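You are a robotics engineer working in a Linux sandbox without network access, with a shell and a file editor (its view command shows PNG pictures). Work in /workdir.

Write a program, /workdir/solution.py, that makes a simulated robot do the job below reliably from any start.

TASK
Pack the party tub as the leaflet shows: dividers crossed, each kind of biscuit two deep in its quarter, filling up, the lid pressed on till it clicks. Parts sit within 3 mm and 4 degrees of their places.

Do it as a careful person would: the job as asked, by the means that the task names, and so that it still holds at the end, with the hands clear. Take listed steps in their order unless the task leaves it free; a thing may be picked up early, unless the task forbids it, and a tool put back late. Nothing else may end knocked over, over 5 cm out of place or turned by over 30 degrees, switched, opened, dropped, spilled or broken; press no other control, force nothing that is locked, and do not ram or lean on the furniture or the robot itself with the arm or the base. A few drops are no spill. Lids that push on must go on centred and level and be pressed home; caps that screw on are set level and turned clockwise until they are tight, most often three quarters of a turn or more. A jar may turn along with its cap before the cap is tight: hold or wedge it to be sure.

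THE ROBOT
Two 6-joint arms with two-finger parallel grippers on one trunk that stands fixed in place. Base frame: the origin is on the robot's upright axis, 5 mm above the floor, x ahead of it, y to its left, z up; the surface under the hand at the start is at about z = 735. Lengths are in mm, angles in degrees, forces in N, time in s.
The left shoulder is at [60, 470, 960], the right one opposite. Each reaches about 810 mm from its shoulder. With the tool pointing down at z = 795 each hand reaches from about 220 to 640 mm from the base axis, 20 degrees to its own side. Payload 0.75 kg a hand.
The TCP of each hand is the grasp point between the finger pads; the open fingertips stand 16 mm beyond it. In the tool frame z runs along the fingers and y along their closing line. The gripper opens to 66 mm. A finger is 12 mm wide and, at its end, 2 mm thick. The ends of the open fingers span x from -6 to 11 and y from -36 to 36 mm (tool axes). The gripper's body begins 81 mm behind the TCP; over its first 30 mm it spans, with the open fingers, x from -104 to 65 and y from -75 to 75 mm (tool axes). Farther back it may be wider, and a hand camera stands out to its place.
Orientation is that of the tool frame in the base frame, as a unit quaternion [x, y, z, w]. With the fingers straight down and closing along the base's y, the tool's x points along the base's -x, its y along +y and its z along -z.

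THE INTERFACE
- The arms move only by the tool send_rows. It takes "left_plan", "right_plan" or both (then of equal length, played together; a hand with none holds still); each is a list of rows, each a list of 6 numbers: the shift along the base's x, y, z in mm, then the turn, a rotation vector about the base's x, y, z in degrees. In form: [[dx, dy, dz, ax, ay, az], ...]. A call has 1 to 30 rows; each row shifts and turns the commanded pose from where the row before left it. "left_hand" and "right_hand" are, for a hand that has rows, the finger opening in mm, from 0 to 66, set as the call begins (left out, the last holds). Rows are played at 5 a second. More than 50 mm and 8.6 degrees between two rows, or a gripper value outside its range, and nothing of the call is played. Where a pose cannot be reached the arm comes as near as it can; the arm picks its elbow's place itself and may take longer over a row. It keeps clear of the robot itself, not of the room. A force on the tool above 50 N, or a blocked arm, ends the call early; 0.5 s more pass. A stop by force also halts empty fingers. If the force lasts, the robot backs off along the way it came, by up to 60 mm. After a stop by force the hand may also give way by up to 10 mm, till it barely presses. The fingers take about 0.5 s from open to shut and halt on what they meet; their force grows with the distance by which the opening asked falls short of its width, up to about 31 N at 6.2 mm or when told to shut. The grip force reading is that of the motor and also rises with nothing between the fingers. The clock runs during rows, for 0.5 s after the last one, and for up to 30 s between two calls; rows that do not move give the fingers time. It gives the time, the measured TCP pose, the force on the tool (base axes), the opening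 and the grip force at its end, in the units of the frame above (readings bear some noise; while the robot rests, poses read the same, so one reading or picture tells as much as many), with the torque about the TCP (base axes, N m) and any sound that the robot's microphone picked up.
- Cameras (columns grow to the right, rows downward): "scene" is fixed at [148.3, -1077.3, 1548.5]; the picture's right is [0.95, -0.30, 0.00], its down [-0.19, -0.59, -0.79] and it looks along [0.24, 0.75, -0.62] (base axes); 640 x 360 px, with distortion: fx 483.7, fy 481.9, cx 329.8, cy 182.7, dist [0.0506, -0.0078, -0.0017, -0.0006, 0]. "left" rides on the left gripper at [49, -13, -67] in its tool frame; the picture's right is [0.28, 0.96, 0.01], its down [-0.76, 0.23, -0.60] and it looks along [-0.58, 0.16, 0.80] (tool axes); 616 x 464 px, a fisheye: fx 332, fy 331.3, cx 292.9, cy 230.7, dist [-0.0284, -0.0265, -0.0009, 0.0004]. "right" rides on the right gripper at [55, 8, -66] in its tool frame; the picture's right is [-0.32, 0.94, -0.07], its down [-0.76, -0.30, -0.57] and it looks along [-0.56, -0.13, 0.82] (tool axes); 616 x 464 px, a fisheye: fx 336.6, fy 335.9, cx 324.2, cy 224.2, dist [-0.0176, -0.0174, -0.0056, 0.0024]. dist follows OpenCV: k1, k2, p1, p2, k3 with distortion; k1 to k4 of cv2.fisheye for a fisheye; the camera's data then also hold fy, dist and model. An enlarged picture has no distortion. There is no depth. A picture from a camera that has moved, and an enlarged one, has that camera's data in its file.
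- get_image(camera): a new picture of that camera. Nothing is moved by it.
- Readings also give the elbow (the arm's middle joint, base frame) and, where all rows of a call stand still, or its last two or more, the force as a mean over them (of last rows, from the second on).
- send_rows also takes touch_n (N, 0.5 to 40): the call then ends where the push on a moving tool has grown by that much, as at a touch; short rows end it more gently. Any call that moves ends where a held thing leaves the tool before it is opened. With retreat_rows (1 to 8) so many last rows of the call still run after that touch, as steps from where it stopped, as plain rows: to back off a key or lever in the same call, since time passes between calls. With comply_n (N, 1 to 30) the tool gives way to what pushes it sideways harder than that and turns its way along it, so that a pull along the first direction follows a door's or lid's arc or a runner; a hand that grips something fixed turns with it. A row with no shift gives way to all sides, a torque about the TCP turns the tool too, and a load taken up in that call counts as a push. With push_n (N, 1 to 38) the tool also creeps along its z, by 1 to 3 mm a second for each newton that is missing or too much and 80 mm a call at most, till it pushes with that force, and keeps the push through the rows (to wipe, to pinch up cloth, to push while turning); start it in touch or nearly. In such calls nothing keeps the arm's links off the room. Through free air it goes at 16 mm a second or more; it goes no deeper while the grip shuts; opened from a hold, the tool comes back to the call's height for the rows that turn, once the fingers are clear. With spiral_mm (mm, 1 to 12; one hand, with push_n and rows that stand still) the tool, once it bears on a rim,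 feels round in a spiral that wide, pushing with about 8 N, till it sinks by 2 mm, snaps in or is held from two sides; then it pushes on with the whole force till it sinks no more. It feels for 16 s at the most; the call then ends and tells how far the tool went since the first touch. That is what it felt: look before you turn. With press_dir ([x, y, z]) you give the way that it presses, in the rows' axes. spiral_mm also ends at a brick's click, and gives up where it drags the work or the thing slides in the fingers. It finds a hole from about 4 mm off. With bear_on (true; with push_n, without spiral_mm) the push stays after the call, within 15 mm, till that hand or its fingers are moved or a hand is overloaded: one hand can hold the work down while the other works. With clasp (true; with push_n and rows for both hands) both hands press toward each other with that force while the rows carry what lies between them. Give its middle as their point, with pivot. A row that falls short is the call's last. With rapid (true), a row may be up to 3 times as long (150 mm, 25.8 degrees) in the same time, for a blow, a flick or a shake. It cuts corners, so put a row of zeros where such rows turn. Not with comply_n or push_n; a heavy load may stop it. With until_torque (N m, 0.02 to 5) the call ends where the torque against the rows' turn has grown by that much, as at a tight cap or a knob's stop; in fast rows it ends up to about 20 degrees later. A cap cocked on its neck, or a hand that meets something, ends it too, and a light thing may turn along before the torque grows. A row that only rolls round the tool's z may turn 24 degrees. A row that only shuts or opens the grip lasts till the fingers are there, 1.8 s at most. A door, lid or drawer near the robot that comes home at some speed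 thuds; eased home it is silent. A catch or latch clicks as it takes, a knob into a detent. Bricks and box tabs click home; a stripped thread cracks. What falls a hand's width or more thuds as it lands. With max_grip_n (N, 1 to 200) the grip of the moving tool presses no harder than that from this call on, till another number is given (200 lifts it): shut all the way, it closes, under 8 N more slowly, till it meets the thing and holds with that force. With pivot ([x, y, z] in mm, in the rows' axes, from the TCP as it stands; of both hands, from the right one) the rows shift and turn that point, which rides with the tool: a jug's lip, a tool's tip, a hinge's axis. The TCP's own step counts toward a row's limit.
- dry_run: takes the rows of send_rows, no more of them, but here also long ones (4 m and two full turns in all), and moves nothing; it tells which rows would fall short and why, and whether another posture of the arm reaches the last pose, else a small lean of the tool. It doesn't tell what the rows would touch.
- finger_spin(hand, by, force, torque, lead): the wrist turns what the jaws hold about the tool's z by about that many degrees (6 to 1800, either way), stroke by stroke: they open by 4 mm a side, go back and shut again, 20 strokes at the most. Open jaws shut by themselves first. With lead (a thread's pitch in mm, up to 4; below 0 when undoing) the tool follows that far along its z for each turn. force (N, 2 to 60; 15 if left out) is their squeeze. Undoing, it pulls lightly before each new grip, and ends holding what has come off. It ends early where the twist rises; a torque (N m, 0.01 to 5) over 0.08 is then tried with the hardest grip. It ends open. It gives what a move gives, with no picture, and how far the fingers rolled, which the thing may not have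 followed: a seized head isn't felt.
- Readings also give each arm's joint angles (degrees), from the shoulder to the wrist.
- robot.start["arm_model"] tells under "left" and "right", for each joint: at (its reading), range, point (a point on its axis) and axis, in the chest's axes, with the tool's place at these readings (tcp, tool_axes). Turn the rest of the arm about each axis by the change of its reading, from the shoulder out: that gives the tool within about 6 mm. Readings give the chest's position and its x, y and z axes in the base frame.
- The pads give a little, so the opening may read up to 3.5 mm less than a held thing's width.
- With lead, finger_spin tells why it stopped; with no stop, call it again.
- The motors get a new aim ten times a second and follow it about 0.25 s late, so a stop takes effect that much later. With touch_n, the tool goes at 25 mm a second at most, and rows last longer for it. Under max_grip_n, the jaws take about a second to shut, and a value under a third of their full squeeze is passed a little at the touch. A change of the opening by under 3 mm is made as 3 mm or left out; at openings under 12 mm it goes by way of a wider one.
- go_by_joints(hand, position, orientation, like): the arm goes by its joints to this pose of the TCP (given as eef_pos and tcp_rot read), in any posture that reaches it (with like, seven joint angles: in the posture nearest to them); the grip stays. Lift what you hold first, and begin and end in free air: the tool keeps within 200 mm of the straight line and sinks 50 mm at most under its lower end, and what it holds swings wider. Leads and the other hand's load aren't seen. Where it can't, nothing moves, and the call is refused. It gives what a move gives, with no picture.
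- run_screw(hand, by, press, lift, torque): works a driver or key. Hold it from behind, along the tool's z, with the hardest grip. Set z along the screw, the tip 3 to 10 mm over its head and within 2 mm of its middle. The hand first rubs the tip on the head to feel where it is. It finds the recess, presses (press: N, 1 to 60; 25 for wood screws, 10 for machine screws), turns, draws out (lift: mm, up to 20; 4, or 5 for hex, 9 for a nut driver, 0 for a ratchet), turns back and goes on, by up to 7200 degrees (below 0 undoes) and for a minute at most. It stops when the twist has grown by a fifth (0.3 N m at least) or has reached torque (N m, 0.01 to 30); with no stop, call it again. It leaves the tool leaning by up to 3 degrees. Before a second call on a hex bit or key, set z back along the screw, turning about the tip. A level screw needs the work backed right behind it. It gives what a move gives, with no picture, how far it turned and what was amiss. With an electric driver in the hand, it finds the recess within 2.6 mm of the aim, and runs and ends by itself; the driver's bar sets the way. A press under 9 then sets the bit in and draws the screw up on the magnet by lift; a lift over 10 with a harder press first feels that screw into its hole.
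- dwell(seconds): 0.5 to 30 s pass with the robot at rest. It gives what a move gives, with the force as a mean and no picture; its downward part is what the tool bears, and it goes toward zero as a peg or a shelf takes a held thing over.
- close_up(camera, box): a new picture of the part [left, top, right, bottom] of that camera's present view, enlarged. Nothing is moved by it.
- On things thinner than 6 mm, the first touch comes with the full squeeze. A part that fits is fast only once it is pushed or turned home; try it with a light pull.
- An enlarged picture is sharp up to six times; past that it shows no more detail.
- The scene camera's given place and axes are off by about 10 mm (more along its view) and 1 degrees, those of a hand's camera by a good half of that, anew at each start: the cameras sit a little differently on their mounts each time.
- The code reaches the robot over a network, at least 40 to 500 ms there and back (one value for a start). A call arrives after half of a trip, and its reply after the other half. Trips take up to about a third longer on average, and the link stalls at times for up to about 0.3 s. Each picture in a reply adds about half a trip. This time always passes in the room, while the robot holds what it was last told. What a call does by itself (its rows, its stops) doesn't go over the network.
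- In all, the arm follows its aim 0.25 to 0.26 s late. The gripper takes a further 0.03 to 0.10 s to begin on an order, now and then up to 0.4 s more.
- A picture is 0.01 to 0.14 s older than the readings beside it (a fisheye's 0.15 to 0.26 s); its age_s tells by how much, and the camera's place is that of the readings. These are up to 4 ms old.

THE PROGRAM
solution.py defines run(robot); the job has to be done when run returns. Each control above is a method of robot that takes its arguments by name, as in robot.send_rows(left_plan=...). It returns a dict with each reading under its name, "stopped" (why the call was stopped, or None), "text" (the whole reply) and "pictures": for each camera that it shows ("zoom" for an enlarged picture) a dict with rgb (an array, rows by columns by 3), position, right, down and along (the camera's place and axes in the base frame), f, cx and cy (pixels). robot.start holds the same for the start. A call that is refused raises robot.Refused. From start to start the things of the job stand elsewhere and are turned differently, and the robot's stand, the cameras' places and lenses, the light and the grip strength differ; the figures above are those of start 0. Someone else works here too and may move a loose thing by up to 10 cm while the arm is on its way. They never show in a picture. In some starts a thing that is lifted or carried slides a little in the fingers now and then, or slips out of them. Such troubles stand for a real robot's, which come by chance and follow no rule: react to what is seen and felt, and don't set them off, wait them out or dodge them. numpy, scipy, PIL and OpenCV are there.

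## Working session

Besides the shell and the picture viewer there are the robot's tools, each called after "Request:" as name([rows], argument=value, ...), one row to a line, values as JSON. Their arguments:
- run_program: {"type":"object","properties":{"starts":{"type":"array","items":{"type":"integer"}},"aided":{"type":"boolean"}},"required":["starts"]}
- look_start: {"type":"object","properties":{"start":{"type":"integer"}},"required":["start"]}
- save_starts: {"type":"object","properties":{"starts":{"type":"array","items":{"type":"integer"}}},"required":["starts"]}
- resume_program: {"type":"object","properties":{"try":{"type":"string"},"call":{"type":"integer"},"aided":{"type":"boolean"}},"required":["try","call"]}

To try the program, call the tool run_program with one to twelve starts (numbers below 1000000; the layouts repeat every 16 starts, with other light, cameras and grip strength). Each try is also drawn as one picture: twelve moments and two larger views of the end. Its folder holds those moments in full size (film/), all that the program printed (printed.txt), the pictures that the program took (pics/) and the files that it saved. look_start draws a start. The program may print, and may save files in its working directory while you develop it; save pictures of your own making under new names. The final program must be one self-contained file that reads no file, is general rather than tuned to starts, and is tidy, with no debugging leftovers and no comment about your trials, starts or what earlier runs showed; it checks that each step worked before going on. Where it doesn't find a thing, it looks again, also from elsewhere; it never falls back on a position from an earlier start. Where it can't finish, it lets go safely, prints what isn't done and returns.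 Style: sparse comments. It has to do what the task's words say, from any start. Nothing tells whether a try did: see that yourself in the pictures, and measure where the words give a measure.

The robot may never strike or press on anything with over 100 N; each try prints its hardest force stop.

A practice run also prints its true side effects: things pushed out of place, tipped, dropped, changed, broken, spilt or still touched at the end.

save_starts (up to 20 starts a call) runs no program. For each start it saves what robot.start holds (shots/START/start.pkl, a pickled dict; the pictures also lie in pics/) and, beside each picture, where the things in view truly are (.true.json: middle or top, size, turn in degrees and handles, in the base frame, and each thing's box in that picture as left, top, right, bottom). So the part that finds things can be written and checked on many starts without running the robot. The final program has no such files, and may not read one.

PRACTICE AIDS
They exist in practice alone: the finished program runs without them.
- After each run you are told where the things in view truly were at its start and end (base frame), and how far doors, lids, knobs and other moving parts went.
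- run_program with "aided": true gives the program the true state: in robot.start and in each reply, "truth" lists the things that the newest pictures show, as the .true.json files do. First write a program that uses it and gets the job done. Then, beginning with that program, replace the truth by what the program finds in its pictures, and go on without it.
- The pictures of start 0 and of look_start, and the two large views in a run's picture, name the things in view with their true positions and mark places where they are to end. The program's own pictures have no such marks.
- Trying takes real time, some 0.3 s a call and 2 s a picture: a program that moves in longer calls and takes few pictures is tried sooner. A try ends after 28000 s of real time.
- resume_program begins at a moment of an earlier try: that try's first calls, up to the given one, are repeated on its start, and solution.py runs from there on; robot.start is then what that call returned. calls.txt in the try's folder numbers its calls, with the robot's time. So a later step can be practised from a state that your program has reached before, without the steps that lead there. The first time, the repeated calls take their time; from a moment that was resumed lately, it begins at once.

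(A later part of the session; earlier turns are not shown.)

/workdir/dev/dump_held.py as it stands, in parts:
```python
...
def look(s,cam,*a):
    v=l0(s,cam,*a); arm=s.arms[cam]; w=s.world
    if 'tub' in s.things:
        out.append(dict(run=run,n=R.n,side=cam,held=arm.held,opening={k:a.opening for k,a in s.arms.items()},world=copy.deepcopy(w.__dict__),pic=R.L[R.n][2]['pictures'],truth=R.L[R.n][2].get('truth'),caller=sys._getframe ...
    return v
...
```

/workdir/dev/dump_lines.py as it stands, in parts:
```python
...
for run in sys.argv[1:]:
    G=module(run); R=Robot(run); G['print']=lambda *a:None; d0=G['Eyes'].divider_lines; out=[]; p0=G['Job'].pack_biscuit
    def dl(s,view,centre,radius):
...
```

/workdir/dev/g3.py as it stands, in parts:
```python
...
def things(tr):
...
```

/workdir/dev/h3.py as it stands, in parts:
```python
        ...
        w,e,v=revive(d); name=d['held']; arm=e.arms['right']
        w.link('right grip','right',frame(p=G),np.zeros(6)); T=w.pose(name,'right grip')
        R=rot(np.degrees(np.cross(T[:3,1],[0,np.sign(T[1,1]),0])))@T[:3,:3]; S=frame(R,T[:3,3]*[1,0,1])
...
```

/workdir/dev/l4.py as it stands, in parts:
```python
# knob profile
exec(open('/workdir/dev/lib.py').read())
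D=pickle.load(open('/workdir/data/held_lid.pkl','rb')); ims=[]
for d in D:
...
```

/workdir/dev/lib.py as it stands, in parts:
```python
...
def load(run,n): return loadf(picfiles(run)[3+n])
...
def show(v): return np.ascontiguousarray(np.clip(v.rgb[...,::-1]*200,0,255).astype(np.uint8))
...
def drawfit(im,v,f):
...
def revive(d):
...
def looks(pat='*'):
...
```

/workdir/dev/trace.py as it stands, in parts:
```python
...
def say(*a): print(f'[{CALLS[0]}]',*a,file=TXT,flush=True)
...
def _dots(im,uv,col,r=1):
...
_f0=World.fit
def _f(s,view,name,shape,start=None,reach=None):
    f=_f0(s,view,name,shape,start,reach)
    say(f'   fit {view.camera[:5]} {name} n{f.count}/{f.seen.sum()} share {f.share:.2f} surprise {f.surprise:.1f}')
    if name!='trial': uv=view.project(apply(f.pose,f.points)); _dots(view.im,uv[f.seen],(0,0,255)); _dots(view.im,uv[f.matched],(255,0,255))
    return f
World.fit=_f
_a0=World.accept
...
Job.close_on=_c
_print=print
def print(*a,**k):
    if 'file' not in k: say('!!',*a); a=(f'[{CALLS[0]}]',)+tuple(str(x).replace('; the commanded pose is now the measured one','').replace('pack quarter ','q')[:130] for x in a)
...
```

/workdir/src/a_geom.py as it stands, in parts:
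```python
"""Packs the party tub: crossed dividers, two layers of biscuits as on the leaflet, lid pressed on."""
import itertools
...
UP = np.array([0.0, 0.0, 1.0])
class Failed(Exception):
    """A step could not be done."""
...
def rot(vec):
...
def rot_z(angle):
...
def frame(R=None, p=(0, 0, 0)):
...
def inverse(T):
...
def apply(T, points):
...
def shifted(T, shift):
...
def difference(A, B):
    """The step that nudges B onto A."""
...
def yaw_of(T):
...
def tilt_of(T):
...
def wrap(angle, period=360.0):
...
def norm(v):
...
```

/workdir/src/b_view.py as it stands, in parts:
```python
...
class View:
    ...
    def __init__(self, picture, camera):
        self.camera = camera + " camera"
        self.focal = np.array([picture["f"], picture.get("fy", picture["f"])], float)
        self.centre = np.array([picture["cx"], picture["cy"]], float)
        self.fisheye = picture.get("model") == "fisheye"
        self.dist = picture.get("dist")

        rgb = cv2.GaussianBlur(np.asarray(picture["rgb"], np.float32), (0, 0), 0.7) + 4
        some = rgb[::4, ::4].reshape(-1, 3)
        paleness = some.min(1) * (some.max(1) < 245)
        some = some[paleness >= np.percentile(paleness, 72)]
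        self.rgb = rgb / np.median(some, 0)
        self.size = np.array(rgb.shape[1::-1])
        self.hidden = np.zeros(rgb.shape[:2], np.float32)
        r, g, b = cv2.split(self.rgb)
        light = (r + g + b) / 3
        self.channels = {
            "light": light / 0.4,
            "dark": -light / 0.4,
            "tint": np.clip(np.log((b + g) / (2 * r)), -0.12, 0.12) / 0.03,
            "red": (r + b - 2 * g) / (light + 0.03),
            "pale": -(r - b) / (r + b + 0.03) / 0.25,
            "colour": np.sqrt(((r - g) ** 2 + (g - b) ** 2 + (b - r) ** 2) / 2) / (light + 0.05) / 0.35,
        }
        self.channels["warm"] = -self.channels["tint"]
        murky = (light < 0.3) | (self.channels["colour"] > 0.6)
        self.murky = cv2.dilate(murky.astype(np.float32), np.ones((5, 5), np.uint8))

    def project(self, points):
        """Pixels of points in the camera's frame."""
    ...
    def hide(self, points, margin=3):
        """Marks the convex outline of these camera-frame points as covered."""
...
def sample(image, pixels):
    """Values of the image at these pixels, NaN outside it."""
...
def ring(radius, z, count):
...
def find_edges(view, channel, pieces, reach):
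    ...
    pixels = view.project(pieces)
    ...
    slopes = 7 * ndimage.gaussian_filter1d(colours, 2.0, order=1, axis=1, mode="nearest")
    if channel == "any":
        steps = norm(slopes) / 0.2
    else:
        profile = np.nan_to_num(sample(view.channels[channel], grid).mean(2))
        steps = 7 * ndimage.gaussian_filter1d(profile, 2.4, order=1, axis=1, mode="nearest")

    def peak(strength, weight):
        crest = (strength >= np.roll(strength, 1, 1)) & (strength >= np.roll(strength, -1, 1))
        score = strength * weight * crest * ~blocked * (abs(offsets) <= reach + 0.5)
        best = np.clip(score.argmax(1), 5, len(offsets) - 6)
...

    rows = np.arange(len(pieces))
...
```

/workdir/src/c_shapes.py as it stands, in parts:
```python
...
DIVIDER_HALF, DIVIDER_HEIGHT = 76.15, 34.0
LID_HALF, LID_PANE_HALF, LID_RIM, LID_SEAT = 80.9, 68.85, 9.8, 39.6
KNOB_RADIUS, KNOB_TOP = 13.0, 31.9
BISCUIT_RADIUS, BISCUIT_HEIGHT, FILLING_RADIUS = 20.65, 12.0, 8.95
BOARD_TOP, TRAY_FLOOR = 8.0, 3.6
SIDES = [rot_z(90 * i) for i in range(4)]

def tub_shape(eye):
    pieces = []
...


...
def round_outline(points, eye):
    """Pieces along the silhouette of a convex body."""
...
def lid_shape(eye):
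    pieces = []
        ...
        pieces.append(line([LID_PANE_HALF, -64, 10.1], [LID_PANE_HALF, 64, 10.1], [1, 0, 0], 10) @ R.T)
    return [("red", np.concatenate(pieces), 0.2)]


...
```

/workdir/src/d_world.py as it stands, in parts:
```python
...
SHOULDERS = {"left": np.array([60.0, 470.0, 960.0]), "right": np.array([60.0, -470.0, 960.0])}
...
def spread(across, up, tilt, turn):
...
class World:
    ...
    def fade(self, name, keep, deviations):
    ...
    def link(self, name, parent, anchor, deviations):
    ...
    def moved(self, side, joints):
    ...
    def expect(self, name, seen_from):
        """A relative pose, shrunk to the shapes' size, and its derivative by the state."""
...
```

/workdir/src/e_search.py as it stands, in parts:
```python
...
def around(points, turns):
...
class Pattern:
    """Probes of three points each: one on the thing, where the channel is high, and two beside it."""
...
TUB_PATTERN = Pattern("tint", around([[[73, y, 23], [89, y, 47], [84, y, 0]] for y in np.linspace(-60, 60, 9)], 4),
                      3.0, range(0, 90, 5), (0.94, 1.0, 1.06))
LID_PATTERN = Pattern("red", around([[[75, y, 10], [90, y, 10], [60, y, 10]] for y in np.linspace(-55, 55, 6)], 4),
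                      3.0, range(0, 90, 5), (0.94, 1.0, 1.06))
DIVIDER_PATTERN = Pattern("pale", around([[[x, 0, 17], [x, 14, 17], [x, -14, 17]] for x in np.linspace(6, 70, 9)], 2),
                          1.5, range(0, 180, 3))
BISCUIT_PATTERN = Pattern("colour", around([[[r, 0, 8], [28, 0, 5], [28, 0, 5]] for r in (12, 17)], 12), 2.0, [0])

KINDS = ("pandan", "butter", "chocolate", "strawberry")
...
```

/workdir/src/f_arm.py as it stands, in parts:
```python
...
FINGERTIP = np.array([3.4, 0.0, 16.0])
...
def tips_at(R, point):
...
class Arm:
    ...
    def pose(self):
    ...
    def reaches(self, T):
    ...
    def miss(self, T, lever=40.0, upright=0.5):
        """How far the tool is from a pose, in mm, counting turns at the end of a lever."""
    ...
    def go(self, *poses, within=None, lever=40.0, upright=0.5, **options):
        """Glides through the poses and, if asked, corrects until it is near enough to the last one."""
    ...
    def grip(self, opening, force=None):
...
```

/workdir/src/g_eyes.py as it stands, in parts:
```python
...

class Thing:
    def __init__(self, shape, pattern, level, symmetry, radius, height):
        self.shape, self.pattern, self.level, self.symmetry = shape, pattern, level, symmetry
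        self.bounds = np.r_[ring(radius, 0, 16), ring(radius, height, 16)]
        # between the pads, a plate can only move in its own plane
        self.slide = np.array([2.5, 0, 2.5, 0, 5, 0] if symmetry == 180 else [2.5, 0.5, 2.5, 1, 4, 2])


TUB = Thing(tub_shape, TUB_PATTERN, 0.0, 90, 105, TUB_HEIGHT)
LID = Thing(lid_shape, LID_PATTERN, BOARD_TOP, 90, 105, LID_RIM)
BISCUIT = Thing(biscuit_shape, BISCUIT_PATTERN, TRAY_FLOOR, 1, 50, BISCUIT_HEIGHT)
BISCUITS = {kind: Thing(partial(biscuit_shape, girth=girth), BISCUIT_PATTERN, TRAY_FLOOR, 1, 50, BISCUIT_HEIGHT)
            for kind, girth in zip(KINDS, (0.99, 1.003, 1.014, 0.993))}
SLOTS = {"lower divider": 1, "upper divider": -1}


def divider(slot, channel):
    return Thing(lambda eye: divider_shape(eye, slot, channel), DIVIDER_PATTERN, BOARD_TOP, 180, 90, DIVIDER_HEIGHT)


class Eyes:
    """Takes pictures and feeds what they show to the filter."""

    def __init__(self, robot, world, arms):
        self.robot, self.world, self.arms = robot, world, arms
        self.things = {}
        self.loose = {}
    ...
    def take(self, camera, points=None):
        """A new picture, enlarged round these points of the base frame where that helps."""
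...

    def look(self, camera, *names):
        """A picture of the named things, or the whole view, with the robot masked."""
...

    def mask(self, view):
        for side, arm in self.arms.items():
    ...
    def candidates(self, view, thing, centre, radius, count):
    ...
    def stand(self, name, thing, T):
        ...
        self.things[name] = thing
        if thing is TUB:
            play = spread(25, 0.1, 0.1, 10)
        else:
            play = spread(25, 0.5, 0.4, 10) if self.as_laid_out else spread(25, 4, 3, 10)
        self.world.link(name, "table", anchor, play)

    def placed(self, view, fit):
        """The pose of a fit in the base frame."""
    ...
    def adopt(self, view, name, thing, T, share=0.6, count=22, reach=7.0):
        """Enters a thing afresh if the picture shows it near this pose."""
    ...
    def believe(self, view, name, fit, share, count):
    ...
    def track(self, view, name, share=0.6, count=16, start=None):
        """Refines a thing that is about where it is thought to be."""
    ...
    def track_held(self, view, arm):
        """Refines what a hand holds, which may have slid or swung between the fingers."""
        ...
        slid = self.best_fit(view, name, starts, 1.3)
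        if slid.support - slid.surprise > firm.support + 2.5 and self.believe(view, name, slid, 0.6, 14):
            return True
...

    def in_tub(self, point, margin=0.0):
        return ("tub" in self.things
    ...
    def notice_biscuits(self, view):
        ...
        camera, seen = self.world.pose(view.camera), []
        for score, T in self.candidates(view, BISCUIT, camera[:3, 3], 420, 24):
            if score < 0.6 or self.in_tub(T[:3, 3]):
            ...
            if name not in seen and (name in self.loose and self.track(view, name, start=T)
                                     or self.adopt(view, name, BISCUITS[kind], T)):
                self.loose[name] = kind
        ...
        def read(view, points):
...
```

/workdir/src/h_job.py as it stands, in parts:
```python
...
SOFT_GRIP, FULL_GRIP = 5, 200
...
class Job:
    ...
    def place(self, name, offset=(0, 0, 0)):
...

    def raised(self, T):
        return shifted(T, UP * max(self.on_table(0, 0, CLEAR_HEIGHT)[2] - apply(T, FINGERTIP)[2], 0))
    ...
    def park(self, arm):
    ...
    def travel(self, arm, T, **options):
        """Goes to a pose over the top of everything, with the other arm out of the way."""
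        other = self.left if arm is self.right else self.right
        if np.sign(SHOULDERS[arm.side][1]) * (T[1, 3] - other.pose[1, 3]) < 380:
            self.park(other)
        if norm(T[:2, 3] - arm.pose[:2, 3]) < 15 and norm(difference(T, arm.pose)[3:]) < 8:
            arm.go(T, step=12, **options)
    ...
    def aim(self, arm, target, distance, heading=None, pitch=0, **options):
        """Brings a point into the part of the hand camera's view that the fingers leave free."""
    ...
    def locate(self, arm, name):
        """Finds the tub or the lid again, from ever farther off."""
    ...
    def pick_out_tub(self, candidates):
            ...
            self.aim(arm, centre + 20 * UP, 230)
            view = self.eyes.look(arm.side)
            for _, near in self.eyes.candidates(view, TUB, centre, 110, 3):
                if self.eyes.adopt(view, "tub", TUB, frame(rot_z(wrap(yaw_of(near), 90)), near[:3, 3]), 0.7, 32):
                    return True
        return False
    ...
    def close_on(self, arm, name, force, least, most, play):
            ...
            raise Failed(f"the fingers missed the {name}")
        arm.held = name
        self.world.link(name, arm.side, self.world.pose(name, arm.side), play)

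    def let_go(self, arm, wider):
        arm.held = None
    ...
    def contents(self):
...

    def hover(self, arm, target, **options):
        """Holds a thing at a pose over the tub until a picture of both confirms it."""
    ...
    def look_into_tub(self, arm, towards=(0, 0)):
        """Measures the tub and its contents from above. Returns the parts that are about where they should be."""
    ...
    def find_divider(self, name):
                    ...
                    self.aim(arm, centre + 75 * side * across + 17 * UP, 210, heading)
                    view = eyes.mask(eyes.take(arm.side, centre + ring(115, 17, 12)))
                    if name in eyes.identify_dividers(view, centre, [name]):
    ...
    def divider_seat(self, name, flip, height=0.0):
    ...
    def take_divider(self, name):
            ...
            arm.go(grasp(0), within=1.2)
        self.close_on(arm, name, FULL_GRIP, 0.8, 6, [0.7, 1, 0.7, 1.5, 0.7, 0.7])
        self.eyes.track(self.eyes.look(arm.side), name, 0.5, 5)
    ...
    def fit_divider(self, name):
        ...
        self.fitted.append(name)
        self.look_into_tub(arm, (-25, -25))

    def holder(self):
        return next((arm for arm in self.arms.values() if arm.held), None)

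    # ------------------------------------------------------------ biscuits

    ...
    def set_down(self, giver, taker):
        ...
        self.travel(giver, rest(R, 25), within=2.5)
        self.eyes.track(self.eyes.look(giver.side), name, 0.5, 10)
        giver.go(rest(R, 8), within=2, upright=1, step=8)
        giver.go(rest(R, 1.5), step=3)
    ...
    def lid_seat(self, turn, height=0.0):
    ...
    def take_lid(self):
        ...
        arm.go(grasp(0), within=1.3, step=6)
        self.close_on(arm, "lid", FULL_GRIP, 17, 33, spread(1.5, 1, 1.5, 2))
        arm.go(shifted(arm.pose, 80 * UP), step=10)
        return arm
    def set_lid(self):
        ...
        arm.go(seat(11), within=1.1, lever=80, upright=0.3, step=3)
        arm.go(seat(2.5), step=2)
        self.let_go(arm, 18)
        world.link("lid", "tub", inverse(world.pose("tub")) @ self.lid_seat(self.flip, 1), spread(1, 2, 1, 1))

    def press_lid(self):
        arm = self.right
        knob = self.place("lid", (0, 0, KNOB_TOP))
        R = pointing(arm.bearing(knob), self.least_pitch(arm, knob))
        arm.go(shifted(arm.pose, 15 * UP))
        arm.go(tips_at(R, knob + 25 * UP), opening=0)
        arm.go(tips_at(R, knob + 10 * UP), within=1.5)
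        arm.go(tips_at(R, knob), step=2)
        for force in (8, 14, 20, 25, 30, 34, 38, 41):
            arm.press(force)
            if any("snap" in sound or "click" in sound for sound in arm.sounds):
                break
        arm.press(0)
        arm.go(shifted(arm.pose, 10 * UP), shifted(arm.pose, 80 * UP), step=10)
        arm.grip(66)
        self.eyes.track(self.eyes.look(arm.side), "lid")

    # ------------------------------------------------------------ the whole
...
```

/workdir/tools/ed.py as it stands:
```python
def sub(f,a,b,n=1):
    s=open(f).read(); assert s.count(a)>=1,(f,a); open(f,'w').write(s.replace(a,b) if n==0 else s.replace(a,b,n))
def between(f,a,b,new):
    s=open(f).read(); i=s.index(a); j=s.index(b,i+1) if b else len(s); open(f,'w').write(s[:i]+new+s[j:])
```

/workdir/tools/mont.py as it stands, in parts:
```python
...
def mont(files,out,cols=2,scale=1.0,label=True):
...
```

View /workdir/view/a.png

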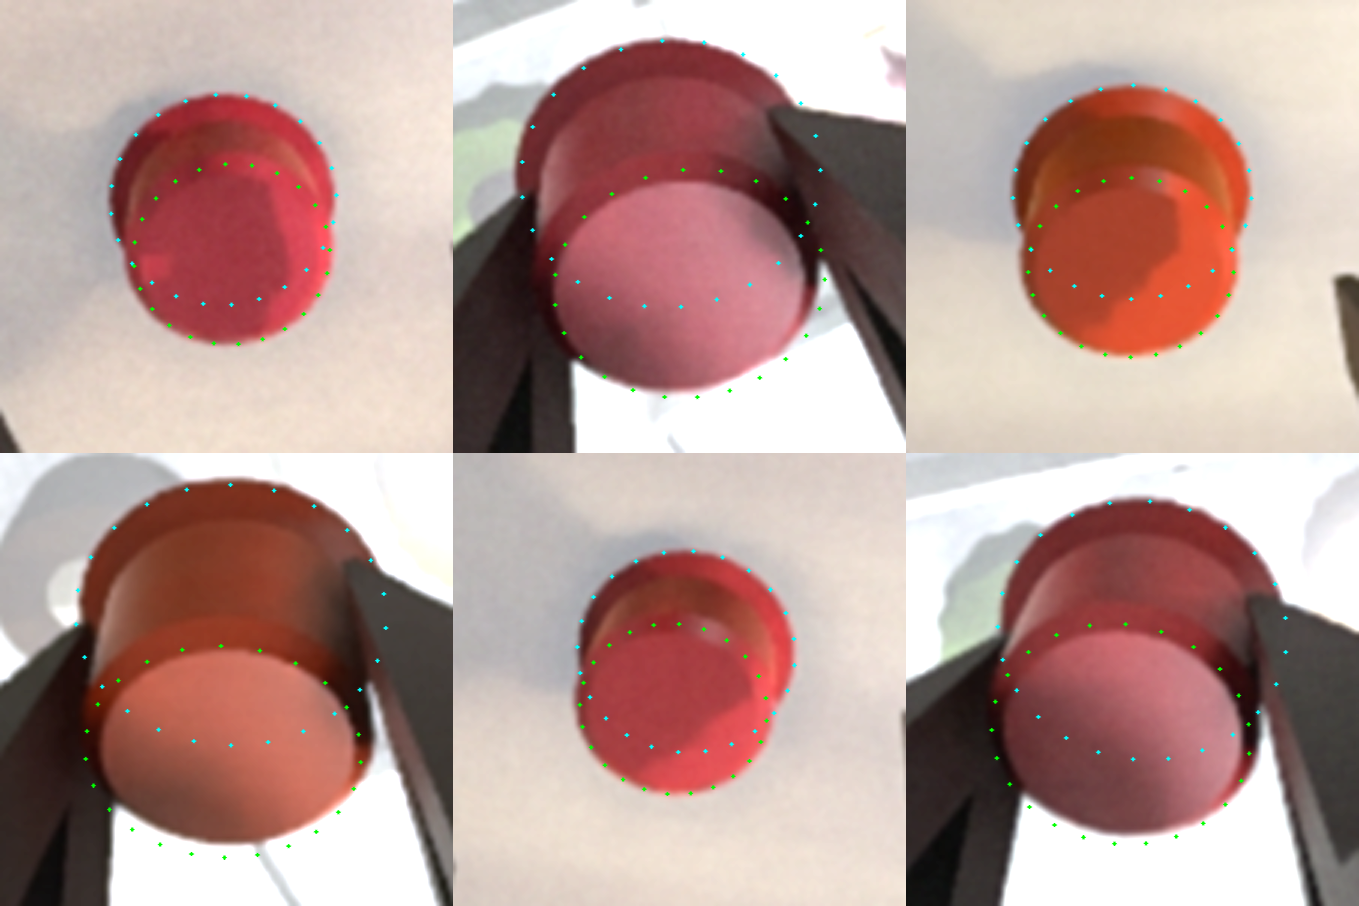

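```bash
cd /workdir && cat > /tmp/e.py <<'E'
import sys; sys.path.insert(0,'tools')
from ed import *
f='src/c_shapes.py'
sub(f,'KNOB_RADIUS, KNOB_TOP = 13.0, 31.9\n','KNOB_TOP = 31.9\nKNOB = np.r_[ring(16.2, 10.5, 16), ring(11.8, KNOB_TOP, 16)]\n')
sub(f,'''    return [("red", np.concatenate(pieces), 0.2)]''','''    return [("red", np.concatenate(pieces), 0.2), ("red", round_outline(KNOB, eye), 0.35)]''')
sub(f,'''def tub_shape(eye):''','''def box(xs, ys, zs):
    """Points along the long (x) edges of a box."""
    return np.array(list(itertools.product(np.linspace(*xs, 5), ys, zs)), float)


def tub_shape(eye):''')
f='src/g_eyes.py'
between(f,'class Thing','class Eyes','''class Thing:
    """How a part looks, what it stands on, the convex bodies that hide what is behind it, and its play in a grip."""

    def __init__(self, shape, pattern, level, bodies, slide=(2.5, 0.5, 2.5, 1, 4, 2)):
        self.shape, self.pattern, self.level, self.bodies, self.slide = shape, pattern, level, bodies, np.array(slide)


def biscuit(kind=None, channel="colour"):
    shape = partial(biscuit_shape, girth=GIRTHS.get(kind, 1.0), channel=channel)
    return Thing(shape, BISCUIT_PATTERN, TRAY_FLOOR, [np.r_[ring(22, 0, 16), ring(22, BISCUIT_HEIGHT, 16)]])


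def divider(slot, channel):
    bodies = [box((x, x + 38), (-1.5, 1.5), (0, DIVIDER_HEIGHT)) for x in range(-76, 76, 38)]
    return Thing(partial(divider_shape, slot=slot, channel=channel), DIVIDER_PATTERN, BOARD_TOP, bodies,
                 (2.5, 0, 2.5, 0, 5, 0))


GIRTHS = dict(zip(KINDS, (0.99, 1.003, 1.014, 0.993)))
SLOTS = {"lower divider": 1, "upper divider": -1}
TUB = Thing(tub_shape, TUB_PATTERN, 0.0, [])
LID = Thing(lid_shape, LID_PATTERN, BOARD_TOP,
            [KNOB] + [box((x, x + 54), (LID_PANE_HALF, LID_HALF), (3, 10)) @ R.T for R in SIDES for x in (-81, -27, 27)])


''')
between(f,'    def look(self','    def mask(','''    def look(self, camera, points=None):
        """A new picture with the robot masked."""
        return self.mask(self.take(camera, points))

''')
between(f,'        if thing is TUB:','        self.world.link(name, "table", anchor, play)','''        if thing is TUB:
            play = spread(25, 0.1, 0.1, 10)
        elif self.as_laid_out or thing.level == BOARD_TOP:
            play = spread(25, 0.5, 0.4, 10)
        else:
            play = spread(25, 4, 3, 10)
''')
between(f,'''        if slid.support - slid.surprise''','    def in_tub','''        seen = slid.support - slid.surprise > firm.support + 2.5 and self.believe(view, name, slid, 0.6, 14)
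        if not seen:
            world.cov = cov
            seen = self.believe(view, name, firm, 0.5, 10)
        for body in self.things[name].bodies:
            points = apply(world.pose(name, view.camera), body * world.scale)
            if points[:, 2].min() > 5:
                view.hide(points, 2)
        return seen

    def track_tub(self, view, contents, rim=True):
        """Refines the tub's pose from its own outline and those of its contents, as one body."""
        world = self.world
        parts = [(self.things[name].shape, world.expect(name, "tub")[0]) for name in ["tub"] * rim + contents]

        def shape(eye):
            return [(channel, apply(T, pieces), np.hypot(roughness, 0.2)) for part, T in parts
                    for channel, pieces, roughness in part(apply(inverse(T), eye))]

        fit = max((world.fit(view, "tub", shape, reach=reach) for reach in (2.0, 4.5, 9.0)), key=lambda fit: fit.support)
        return self.believe(view, "tub", fit, 0.5, 14)

    def find(self, view, name):
        """Tracks the tub or the lid, and searches round its place if it is not there."""
        if self.track(view, name, share=0.68):
            return True
        thing, last = self.things[name], self.world.pose(name)
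        for _, T in self.candidates(view, thing, last[:3, 3], 130, 3):
            T = frame(rot_z(yaw_of(last) + wrap(yaw_of(T) - yaw_of(last), 90)), T[:3, 3])
            if self.track(view, name, 0.65, 22, T) or self.adopt(view, name, thing, T, 0.7, 30):
                return True
        return False

''')
sub(f,'BISCUITS[kind]','biscuit(kind)')
sub(f,'view, BISCUIT, ','view, biscuit(), ',0)
E
python3 /tmp/e.py
cat > dev/l3.py <<'E'
exec(open('/workdir/dev/lib.py').read())
np.set_printoptions(precision=1)
D=pickle.load(open('/workdir/data/held_lid.pkl','rb')); G=np.array([3.4,0,10]); ims=[]; run=None
b0=Eyes.believe; last=[]
def b(s,v,n,f,*a): last.append(f); return b0(s,v,n,f,*a)
Eyes.believe=b
for d in D:
    if d['caller']!='hover': continue
    if d['run']!=run:
        run=d['run']; w,e,v=revive(d); arm=e.arms['right']; T=w.pose('lid','right'); cnt=0
        w.link('right grip','right',frame(p=G),np.zeros(6)); w.link('lid','right grip',inverse(frame(p=G))@T,[1,1,1.2,.4,.5,1]); e.things['lid']=LID
        for n in d['contents']: e.things[n]=divider(SLOTS[n],'any') if n in SLOTS else biscuit(n.split()[0],'any')
    else:
        v=revive(d)[2]
        for s in SHOULDERS: w.moved(s,d['world']['joints'][s])
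    cnt+=1
    if cnt>5: continue
    w.fade('tub',1.0,spread(1.5,0,0,0.7))
    ok=e.track_held(v,arm); f=last[-1]; im=drawfit(show(v),v,f); s=f"lid {int(ok)} {f.count}/{f.seen.sum()} {w['right grip']}"
    g=e.track_tub(v,d['contents'],False); f=last[-1]; s+=f" {f.count}/{f.seen.sum()}{'' if g else 'X'}"; drawfit(im,v,f)
    tr={t['name']:t for t in d['truth']}; L,T=w.pose('lid'),w.pose('tub'); k=w.scale
    print(run[9:],d['n'],s,'est',apply(L,[0,0,16*k])-apply(T,[0,0,23.4*k]),f"{wrap(yaw_of(L)-yaw_of(T),90):.1f} {tilt_of(L):.1f}",'true',np.subtract(tr['tub lid']['centre'],tr['party tub']['centre']),wrap(tr['tub lid']['yaw']-tr['party tub']['yaw'],90),tr['tub lid']['tilt'])
    if cnt<3: ims.append(im[:330])
mont(ims,'/workdir/view/a.png',2,1)
E
time python3 dev/l3.py | sed 's/  */ /g; s/\[ /[/g'
```

```text
0 394 lid 1 39/41 [0.0 0.0 -0.0 0.0 0.0 -0.0] 139/181 est [-1.4 0.0 91.8] 0.2 0.2 true [0.0 0.0 91.0] 0.0 0
0 396 lid 1 39/41 [0.0 -0.0 -0.0 0.0 0.0 -0.0] 105/144 est [0.2 -0.7 49.7] 0.5 0.2 true [2.0 0.0 49.0] 1.0 1
0 407 lid 1 39/40 [0.2 -0.0 3.5 0.1 0.2 2.0] 107/143 est [-0.0 -2.8 47.2] -2.0 0.4 true [1.0 -2.0 47.0] -2.0 1
4 403 lid 1 39/40 [-0.0 0.0 0.0 -0.0 -0.1 -0.0] 134/192 est [-0.6 0.6 89.6] 0.4 0.6 true [-1.0 1.0 90.0] 1.0 0
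4 405 lid 1 40/40 [-0.0 -0.0 -0.0 0.0 -0.1 -0.0] 105/168 est [-0.7 -0.4 49.3] 0.5 1.2 true [-1.0 0.0 50.0] 1.0 1
4 416 lid 1 40/40 [0.0 -0.0 -0.0 0.0 -0.1 -0.0] 104/166 est [-0.2 -2.0 50.3] 0.6 0.5 true [0.0 -1.0 50.0] 1.0 0
4 429 lid 1 39/40 [0.0 -0.0 -0.0 0.0 -0.1 -0.0] 103/161 est [-1.2 -1.8 48.7] 0.4 0.4 true [-1.0 -1.0 49.0] 1.0 0
4 436 lid 1 38/40 [0.0 -0.0 -0.0 0.0 -0.1 -0.1] 102/161 est [-0.6 -2.6 50.2] 0.7 0.2 true [-1.0 -2.0 50.0] 1.0 0
7 326 lid 1 39/39 [-0.0 0.0 0.0 0.0 -0.0 -0.0] 152/192 est [0.0 -1.3 89.6] 0.1 0.4 true [0.0 0.0 89.0] 0.0 0
7 328 lid 1 39/40 [0.0 0.0 -0.0 0.0 -0.0 0.0] 124/152 est [-0.6 -1.6 48.5] 0.5 0.5 true [-1.0 0.0 49.0] 0.0 1
7 335 lid 1 40/40 [0.0 0.0 -0.0 0.0 -0.0 0.0] 124/155 est [-0.5 -1.8 49.5] 0.1 0.7 true [-1.0 -1.0 50.0] 0.0 0
7 351 lid 1 39/39 [0.0 0.0 -0.0 0.0 -0.0 0.0] 127/154 est [1.2 -1.0 47.6] 0.1 0.7 true [1.0 0.0 49.0] 0.0 0
7 367 lid 1 39/39 [0.0 0.0 -0.0 0.0 -0.1 0.0] 127/154 est [1.3 -0.8 46.7] 0.3 1.0 true [1.0 0.0 48.0] 0.0 1
real	0m7.985s
user	0m8.048s
sys	0m0.104s
```

```bash
cd /workdir && cat > dev/l5.py <<'E'
exec(open('/workdir/dev/lib.py').read())
np.set_printoptions(precision=2)
G=np.array([3.4,0,10]); E={0:[],1:[]}; sh=[]; ims=[]
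b0=Eyes.believe; last=[]
def b(s,v,n,f,*a): last.append(f); return b0(s,v,n,f,*a)
Eyes.believe=b
for d in looks('017*'):
    if d['caller'] not in('hover','pack_biscuit') or 'biscuit' not in (d['held'] or ''): continue
    name,side=d['held'],d['side']; tub=[t for t in d['truth'] if t['name']=='party tub']
    if not tub: continue
    for mode in(0,1):
        w,e,v=revive(d); e.things[name]=biscuit(name.split()[0])
        for n in d['contents']: e.things[n]=divider(SLOTS[n],'any' if mode else 'warm') if n in SLOTS else biscuit(n.split()[0])
        if mode:
            T=w.pose(name,side); w.link(side+' grip',side,frame(p=G),np.zeros(6)); w.link(name,side+' grip',inverse(frame(p=G))@T,spread(1.5,1,2,1))
            h=e.track_held(v,e.arms[side]); g=e.track_tub(v,d['contents']); f=last[-1]; sh.append((f.share,f.count,last[-2].share,abs(w[side+' grip']).max()))
            if f.share<0.56: ims.append(drawfit(show(v),v,f))
        else:
            for n in [name,'tub']+d['contents']: e.track(v,n,0.62,10)
        p=apply(w.pose(name),[0,0,6*w.scale])-apply(w.pose('tub'),[0,0,23.4*w.scale])
        err=min((p-np.subtract(t['centre'],tub[0]['centre']) for t in d['truth'] if t['name'].endswith('biscuit')),key=norm)
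        E[mode].append(err@rot_z(yaw_of(w.pose(side))))
for m in E: A=np.array(E[m]); print(m,len(A),A.mean(0),A.std(0),abs(A).max(0))
sh=np.array(sh); print(np.percentile(sh,[0,5,25,50,95,100],axis=0)); print(len(ims))
if ims: mont(ims[:6],'/workdir/view/a.png',3,0.8)
E
time python3 dev/l5.py
```

```text
0 56 [ 0.29  0.03  1.48] [ 1.04  0.79  0.67] [ 2.20  1.93  2.80]
1 56 [ 0.81  0.13  1.47] [ 1.12  0.85  0.70] [ 3.62  1.75  3.06]
[[   0.56   31.00    0.76    0.00]
 [   0.58   36.75    0.80    0.00]
 [   0.71   77.00    0.85    0.00]
 [   0.77   90.50    0.94    0.00]
 [   0.88  138.25    1.00    0.01]
 [   0.99  158.00    1.00    0.02]]
1
real	0m38.460s
user	0m38.480s
sys	0m0.160s
```

```bash
cd /workdir && cat dev/cal1.py dev/cal2.py
```

```text
# collects matched edge pixels of accepted fits, with the truth
import sys; sys.path.insert(0,'/workdir/dev')
from replay import *
for run in sys.argv[1:]:
    G=module(run,lambda s:s.replace("self.points, self.seen = points, seen","self.points, self.seen = points, seen; self.px,self.nm,self.found=pixels,normals,found&(abs(miss)<5*noise)")); R=Robot(run); G['print']=lambda *a:None
    a0=G['World'].accept; data={}
    def acc(s,view,name,f):
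        a0(s,view,name,f)
        if name in G['SHOULDERS']: return
        d=data.setdefault(R.n,dict(lens=(view.focal,view.centre,view.fisheye,view.dist),truth=R.L[R.n][2].get('truth'),fits=[],side=view.camera.split()[0],q=s.joints[view.camera.split()[0]]))
        d['cam']=s.pose(view.camera); d['fits'].append((name,s.pose(name),f.points[f.found],f.px[f.found],f.nm[f.found],s.links[name][0])); d['k']=s.scale
    G['World'].accept=acc
    try: G['run'](R)
    except Out as e: print(e)
    pickle.dump((R.start['truth'],data),open(f'/tmp/cal_{run}.pkl','wb'))
import sys; sys.path.insert(0,'/workdir/dev')
from lib import *
from scipy.optimize import least_squares
NAMES=['r_pand','r_butt','r_choc','r_stra','zlow','zhigh','rhigh','rf_pand','rf_butt','rf_choc','rf_stra','zf','px_body','px_fill','rim','foot','rimz','footz','px_tint','lid','pane','lidz','px_red']
I={n:i for i,n in enumerate(NAMES)}; PRI=np.array([.5 if n.startswith('px') else 1.0 for n in NAMES]); PRI[I['rimz']]=.3
for a in sys.argv[1:]:
    if a in I: PRI[I[a]]=1e-3
P=[]
for f in sorted(glob.glob('/tmp/cal_*.pkl')):
    T0,data=pickle.load(open(f,'rb')); sz={t['name']:t['size'][0] for t in T0}; k=(sz['party tub']/160+sz['tub lid']/161.8+sz['tub divider']/152.3)/3
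    print(f[9:-4],f'k {k:.3f} est {list(data.values())[-1]["k"]:.3f};',end=' ')
    for n,d in data.items():
        v=View.__new__(View); v.focal,v.centre,v.fisheye,v.dist=d['lens']; X=[];D=[];B=[];U=[];N=[];W=[];offs=[]
        for name,T,pts,px,nm,parent in d['fits']:
            kind='party tub' if name=='tub' else 'tub lid' if name=='lid' else name.split()[0]+' biscuit'
            c=[t for t in d['truth'] or [] if t['name']==kind]
            if not c or parent in SHOULDERS: continue
            t=min(c,key=lambda t:norm(np.array(t['centre'])-T[:3,3]-[0,0,6])); 
            if t['tilt']>1 or norm(np.array(t['centre'][:2])-T[:2,3])>25: continue
            h={'tub':TUB_HEIGHT,'lid':KNOB_TOP}.get(name,12)*k
            if 'bisc' in name and parent=='tub': t=max([u for u in c if norm(np.array(u['centre'][:2])-t['centre'][:2])<9],key=lambda u:u['centre'][2])
            yaw=yaw_of(T) if 'bisc' in name else yaw_of(T)+wrap(t['yaw']-yaw_of(T),90)
            TT=frame(rot_z(yaw),[*t['centre'][:2],(t['centre'][2]+sum(t['foot_top_z']))/3-h/2]); offs.append(TT[:3,3]-T[:3,3])
            dd=np.zeros((len(pts),3,len(NAMES))); b=np.zeros((len(pts),len(NAMES))); r=norm(pts[:,:2]); rad=np.c_[unit(pts[:,:2]),0*r]; m=abs(pts[:,:2]).max(1); ax=np.c_[np.sign(pts[:,:2])*(abs(pts[:,:2])>=m[:,None]),0*r]
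            if 'bisc' in name:
                body=r>14; hi=np.clip((pts[:,2]-1)/8,0,1)
                dd[body,:,I['r_'+name[:4]]]=rad[body]; dd[~body,:,I['rf_'+name[:4]]]=rad[~body]; dd[:,2,I['zlow']]=body*(1-hi); dd[:,2,I['zhigh']]=body*hi; dd[:,:,I['rhigh']]=rad*(body*hi)[:,None]; dd[~body,2,I['zf']]=1; b[body,I['px_body']]=1; b[~body,I['px_fill']]=1
            elif name=='tub':
                top=pts[:,2]>20; dd[top,:,I['rim']]=ax[top]; dd[~top,:,I['foot']]=ax[~top]; dd[top,2,I['rimz']]=1; dd[~top,2,I['footz']]=1; b[:,I['px_tint']]=1
            else:
                o=m>75; dd[o,:,I['lid']]=ax[o]; dd[~o,:,I['pane']]=ax[~o]; dd[:,2,I['lidz']]=1; b[:,I['px_red']]=1
            X.append(apply(TT,pts*k)); D.append(TT[:3,:3]@dd); B.append(b); U.append(px); N.append(nm); W.append(np.full(len(pts),len(X)))
        if len(X)>=3: P.append([v,shifted(d['cam'],np.mean(offs,0)),*map(np.concatenate,(X,D,B,U,N,W))])
print('\n',len(P),'pictures'); th=np.zeros(len(NAMES))
for it in range(7):
    H=np.diag(1/PRI**2); g=th/PRI**2; tot=[]
    for p in P:
        v,C,X,D,B,U,N,W=p
        res=lambda C,Y:((v.project(apply(inverse(C),Y))-U)*N).sum(1)
        for _ in range(2):
            Y=X+D@th; r0=res(C,Y); Gd=np.stack([(res(C,Y+.01*e)-r0)/.01 for e in np.eye(3)],1); Jc=np.stack([(res(nudged(C,.001*e),Y)-r0)/.001 for e in np.eye(6)],1)
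            r=r0-B@th; Js=np.einsum('ni,nij->nj',Gd,D)-B; s=np.hypot(.35,.5*norm(Gd)); w=1/s**2/(1+(r/(2*s))**2*(it>1))
            Jo=np.concatenate([Gd*(W==o)[:,None] for o in np.unique(W)],1); J=np.c_[Jc,Jo]
            A=J.T@(J*w[:,None])+np.diag(np.r_[np.full(6,1e-3),np.full(Jo.shape[1],1/.3**2)]); C=p[1]=nudged(C,-np.linalg.solve(A,J.T@(w*r))[:6])
        E=Js.T@(J*w[:,None]); H+=Js.T@(Js*w[:,None])-E@np.linalg.solve(A,E.T); g+=Js.T@(w*r)-E@np.linalg.solve(A,J.T@(w*r))
    if it>0: th-=np.linalg.solve(H,g)
print('  '.join(f'{n} {a:.2f}±{s:.2f}' for n,a,s in zip(NAMES,th,np.sqrt(np.diag(np.linalg.inv(H))))))
```

```bash
cd /workdir && grep -n "track_tub\|track_held\|def look\|BISCUITS\|KNOB" src/*.py | head -30
```

```text
src/c_shapes.py:8:KNOB_TOP = 31.9
src/c_shapes.py:9:KNOB = np.r_[ring(16.2, 10.5, 16), ring(11.8, KNOB_TOP, 16)]
src/c_shapes.py:74:    return [("red", np.concatenate(pieces), 0.2), ("red", round_outline(KNOB, eye), 0.35)]
src/g_eyes.py:25:            [KNOB] + [box((x, x + 54), (LID_PANE_HALF, LID_HALF), (3, 10)) @ R.T for R in SIDES for x in (-81, -27, 27)])
src/g_eyes.py:69:    def look(self, camera, points=None):
src/g_eyes.py:144:    def track_held(self, view, arm):
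src/g_eyes.py:164:    def track_tub(self, view, contents, rim=True):
src/h_job.py:175:    def look_into_tub(self, arm, towards=(0, 0)):
src/h_job.py:508:        knob = self.place("lid", (0, 0, KNOB_TOP))
```

```bash
cd /workdir && cat > /tmp/e.py <<'E'
import sys; sys.path.insert(0,'tools')
from ed import *
f='src/h_job.py'
between(f,'''        arm.held = name
        self.world.link(name, arm.side''','    def let_go','''        arm.held, grip = name, arm.side + " grip"
        self.world.link(grip, arm.side, frame(p=FINGERTIP - 6 * UP), np.zeros(6))
        T = self.world.pose(name, grip)
        square = np.degrees(np.cross(T[:3, 1], [0, np.sign(T[1, 1]), 0])) * (name in SLOTS)
        self.world.link(name, grip, frame(rot(square) @ T[:3, :3], T[:3, 3] * [1, 0, 1]), play)

''')
between(f,'    def hover(','    def look_into_tub','''    def watch(self, arm):
        """Measures the held thing and the tub under it in one picture. Tells whether the tub is still there."""
        view = self.eyes.look(arm.side)
        if not self.eyes.track_held(view, arm) and arm.held not in SLOTS:
            raise Failed(f"the {arm.held} has shifted in the fingers")
        self.world.fade("tub", 1.0, spread(0.8, 0, 0, 0.4))
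        return self.eyes.track_tub(view, self.contents(), arm.held != "lid")

    def hover(self, arm, target, **options):
        """Holds a thing at a pose over the tub until a picture of both confirms it."""
        for _ in range(4):
            self.travel(arm, target(), within=1.6, **options)
            if not self.watch(arm):
                self.locate(self.other(arm) if arm.held == "lid" else arm, "tub")
            elif arm.miss(target(), **options) < 3.5:
                return
        raise Failed(f"the {arm.held} could not be lined up with the tub")

''')
sub(f,'''        other = self.left if arm is self.right else self.right
        if np.sign(SHOULDERS[arm.side][1]) * (T[1, 3] - other.pose[1, 3]) < 380:
            self.park(other)
''','''        if np.sign(SHOULDERS[arm.side][1]) * (T[1, 3] - self.other(arm).pose[1, 3]) < 380:
            self.park(self.other(arm))
''')
sub(f,'''    def raised(self''','''    def other(self, arm):
        return self.left if arm is self.right else self.right

    def holder(self):
        return next((arm for arm in self.arms.values() if arm.held), None)

    def raised(self''')
sub(f,'''        self.look_into_tub(arm, (-25, -25))

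    def holder(self):
        return next((arm for arm in self.arms.values() if arm.held), None)
''','''        self.look_into_tub(arm, (-25, -25))
''')
sub(f,'view = eyes.mask(eyes.take(arm.side, centre + ring(115, 17, 12)))','view = eyes.look(arm.side, centre + ring(115, 17, 12))')
between(f,'        self.close_on(arm, name, FULL_GRIP, 0.8, 6','    # ------------------------------------------------------------ biscuits','''        self.close_on(arm, name, FULL_GRIP, 0.8, 6, [1.2, 0.12, 1.5, 0.25, 0.4, 0.3])
        self.eyes.track_held(self.eyes.look(arm.side), arm)
        self.eyes.things[name] = divider(SLOTS[name], "any")
        arm.go(shifted(arm.pose, 25 * UP), step=5)
        return arm

    def fit_divider(self, name):
        world = self.world
        arm = self.holder() or self.take_divider(name)

        def seat(height, turn=0):
            return self.divider_seat(name, self.flip + turn, height * world.scale) @ inverse(world.pose(name, arm.side))

        self.hover(arm, lambda: seat(60), lever=76)
        # turned aside, its ends pass the rim with room to spare
        aside = min((-14, 14), key=lambda turn: not arm.reaches(seat(40, turn)))
        arm.go(seat(52, aside), within=2, lever=76, step=6)
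        arm.go(seat(40, aside), within=1.7, lever=50, upright=1, step=3)
        arm.go(seat(40), within=1.6, lever=76, upright=0.7, step=2)
        self.watch(arm)
        arm.go(seat(38), within=1.0, lever=76, upright=0.3, step=3)
        for height in (24, 10, 0.5):
            arm.go(seat(height), step=3)
            if arm.pose[2, 3] - seat(height)[2, 3] > 4.5:
                raise Failed(f"the {name} stuck on its way down")
        self.let_go(arm, 10)
        world.link(name, "tub", inverse(world.pose("tub")) @ self.divider_seat(name, self.flip),
                   spread(0.7, 0.4, 0.7, 0.4))
        self.fitted.append(name)
        self.look_into_tub(arm, (-25, -25))

''')
sub(f,'''        view = self.eyes.look(arm.side)
        for part in [name, "tub"] + self.contents():
            self.eyes.track(view, part, 0.65, 10)
''','''        self.watch(arm)
''')
sub(f,'''        self.eyes.track(self.eyes.look(giver.side), name, 0.5, 10)
''','''        self.eyes.track_held(self.eyes.look(giver.side), giver)
''')
sub(f,'''        self.close_on(arm, "lid", FULL_GRIP, 17, 33, spread(1.5, 1, 1.5, 2))
''','''        self.close_on(arm, "lid", FULL_GRIP, 17, 33, [1, 0.5, 1.3, 0.5, 0.6, 1])
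        for stack in self.stacks:
            self.eyes.things[stack[-1]] = biscuit(stack[-1].split()[0], "any")
''')
between(f,'''        arm.go(seat(2.5), step=2)''','    def press_lid','''        arm.go(seat(2.5), step=2)
        self.let_go(arm, 18)
        world.link("lid", "tub", inverse(world.pose("tub")) @ self.lid_seat(self.flip, 2), spread(3, 3, 2, 2))
        self.lid_error()

    def lid_error(self):
        """Measures the lid against the parts seen through it: the step from its seat to where it lies."""
        arm, eyes = self.right, self.eyes
        self.aim(arm, self.place("lid", 20 * UP), 165, pitch=-10, opening=66)
        self.world.fade("tub", 1.0, spread(3, 0, 0, 1))
        self.world.fade("lid", 1.0, spread(2, 2, 1, 1))
        view = eyes.look(arm.side)
        seen = eyes.track(view, "lid", start=self.world.pose("lid"))
        eyes.cover(view, "lid")
        if not (seen and eyes.track_tub(view, self.contents(), False)):
            raise Failed("the lid is not to be seen on the tub")
        return difference(self.world.pose("lid"), self.lid_seat(self.flip))

''')
sub(f,'''        arm.grip(66)
        self.eyes.track(self.eyes.look(arm.side), "lid")
''','''        self.lid_error()
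''')
sub(f,'''        arm.go(shifted(arm.pose, 15 * UP))
        arm.go(tips_at(R, knob + 25 * UP), opening=0)''','''        self.travel(arm, tips_at(R, knob + 25 * UP), opening=0)''')
f='src/g_eyes.py'
between(f,'''        for body in self.things[name].bodies:''','    def track_tub','''        self.cover(view, name)
        return seen

    def cover(self, view, name):
        for body in self.things[name].bodies:
            points = apply(self.world.pose(name, view.camera), body * self.world.scale)
            if points[:, 2].min() > 5:
                view.hide(points, 2)

''')
f='dev/trace.py'
sub(f,"_print=print\n","""_e0=Job.lid_error
def _e(s):
    r=_e0(s); T={t['name']:t for t in TRUTH['now'] or []}
    say('   LID est',r,'| true',*([np.subtract(T['tub lid']['centre'],T['party tub']['centre'])-[0,0,32.1*s.world.scale],wrap(T['tub lid']['yaw']-T['party tub']['yaw'],90),T['tub lid']['tilt']] if 'tub lid' in T and 'party tub' in T else [])); return r
Job.lid_error=_e
_h0=Eyes.track_held
def _h(s,view,arm):
    QUIET[0]=1; r=_h0(s,view,arm); QUIET[0]=0; say('   held',arm.held,r,'slide',s.world[arm.side+' grip']); return r
Eyes.track_held=_h
_t0=Eyes.track_tub
def _t(s,*a):
    QUIET[0]=1; r=_t0(s,*a); QUIET[0]=0; return r
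Eyes.track_tub=_t
_b0=Eyes.believe
def _b(s,view,name,f,*a):
    if QUIET[0]: _show(view,name,f)
    return _b0(s,view,name,f,*a)
Eyes.believe=_b
_print=print
""")
between(f,"def _f(s,view,name,shape","World.fit=_f","""QUIET=[0]
def _show(view,name,f):
    say(f'   fit {view.camera[:5]} {name} n{f.count}/{f.seen.sum()} share {f.share:.2f} surprise {f.surprise:.1f}')
    if name!='trial': uv=view.project(apply(f.pose,f.points)); _dots(view.im,uv[f.seen],(0,0,255)); _dots(view.im,uv[f.matched],(255,0,255))
def _f(s,view,name,shape,start=None,reach=None):
    f=_f0(s,view,name,shape,start,reach)
    if not QUIET[0]: _show(view,name,f)
    return f
""")
E
python3 /tmp/e.py && grep -n '"warm"' src/*.py; ls dev; cat dev/dump_lines.py | head -30
```

```text
src/b_view.py:35:        self.channels["warm"] = -self.channels["tint"]
src/b_view.py:59:        return self.hidden + self.murky if channel in ("tint", "warm") else self.hidden
a1.py
a2.py
a3.py
a4.py
b1.py
b2.py
b3.py
base.py
cal1.py
cal2.py
d1.py
dump_held.py
dump_lines.py
e1.py
e2.py
e3.py
e4.py
e5.py
f1.py
g1.py
g2.py
g3.py
h1.py
h2.py
h3.py
h4.py
l1.py
l2.py
l3.py
l4.py
l5.py
lib.py
m1.py
m2.py
r1.py
replay.py
s1.py
s2.py
s3.py
s4.py
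trace.py
v1.py
v2.py
vis0.py
import sys; sys.path.insert(0,'/workdir/dev')
from replay import *
for run in sys.argv[1:]:
    G=module(run); R=Robot(run); G['print']=lambda *a:None; d0=G['Eyes'].divider_lines; out=[]; p0=G['Job'].pack_biscuit
    def dl(s,view,centre,radius):
        out.append((run,R.n,s.world.pose(view.camera),s.world.pose('table')[2,3],s.world.scale,centre,radius,R.L[R.n][2].get('truth'))); return d0(s,view,centre,radius)
    def stop(*a): raise Out()
    G['Eyes'].divider_lines=dl; G['Job'].pack_biscuit=stop
    try: G['run'](R)
    except Out: pass
    pickle.dump(out[:14],open(f'/tmp/dl_{run}.pkl','wb'))
```

```bash
cd /workdir && cat > /tmp/e.py <<'E'
import sys; sys.path.insert(0,'tools')
from ed import *
f='src/b_view.py'
sub(f,'''        self.channels["warm"] = -self.channels["tint"]\n''','')
sub(f,'''if channel in ("tint", "warm") else''','''if channel == "tint" else''')
sub(f,'''            "dark": -light / 0.4,\n''','''            "dark": -light / 0.4,\n            "shine": np.log(light) / 0.2,\n''')
between(f,'''    if channel == "any":''','''    def peak''','''    steps = norm(slopes) / 0.2
    if channel != "any":
        profile = np.nan_to_num(sample(view.channels[channel], grid).mean(2))
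        # a divider is pale against the board, but not against the table
        steps = np.maximum(7 * ndimage.gaussian_filter1d(profile, 2.4, order=1, axis=1, mode="nearest"),
                           0.6 * np.tanh(steps) * (channel == "pale"))

''')
f='src/e_search.py'
sub(f,'''BISCUIT_PATTERN =''','''RIDGE_PATTERN = Pattern("shine", around([[[x, 0, 34], [x, 4, 34], [x, -4, 34]] for x in np.linspace(6, 70, 9)], 2),
                        1.0, np.arange(0, 180, 1.5))
BISCUIT_PATTERN =''')
E
python3 /tmp/e.py; ls /tmp/dl_* | wc -l; cat dev/d1.py | head -40
```

```text
8
import pickle
def run(robot):
    job=Job(robot); out=[]
    first=True
    for arm in (job.right,job.left):
        s=1 if arm is job.right else -1
        A=forward(arm.side,arm.command)
        def ok(T):
            nonlocal first
            M=shifted(T,np.array([100,0,100.]))
            r=robot.dry_run(**{arm.side+'_plan':[difference(M,A).tolist(),difference(T,M).tolist()]})
            bad='body' in r['text'] or 'short' in r['text']
            if first or (bad and len(out)==0): print({k:v for k,v in r.items()}); first=False; out.append(1) if bad else 0
            return not bad
        for y in ((-140,-70,0,60) if s>0 else (0,)):
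            for z in (755,850):
                line=[]
                for turn,pitch in ((0,0),(-90,0),(90,0),(-60,0),(0,15),(-60,-15),(90,15)):
                    lo,hi=120,300
                    for _ in range(5):
                        x=(lo+hi)/2; p=np.array([x,y*s,z])
                        if ok(frame(pointing(arm.bearing(p)+turn*s,pitch),p)): hi=x
                        else: lo=x
                    line.append(round(hi))
                print(arm.side,y,z,line)
```

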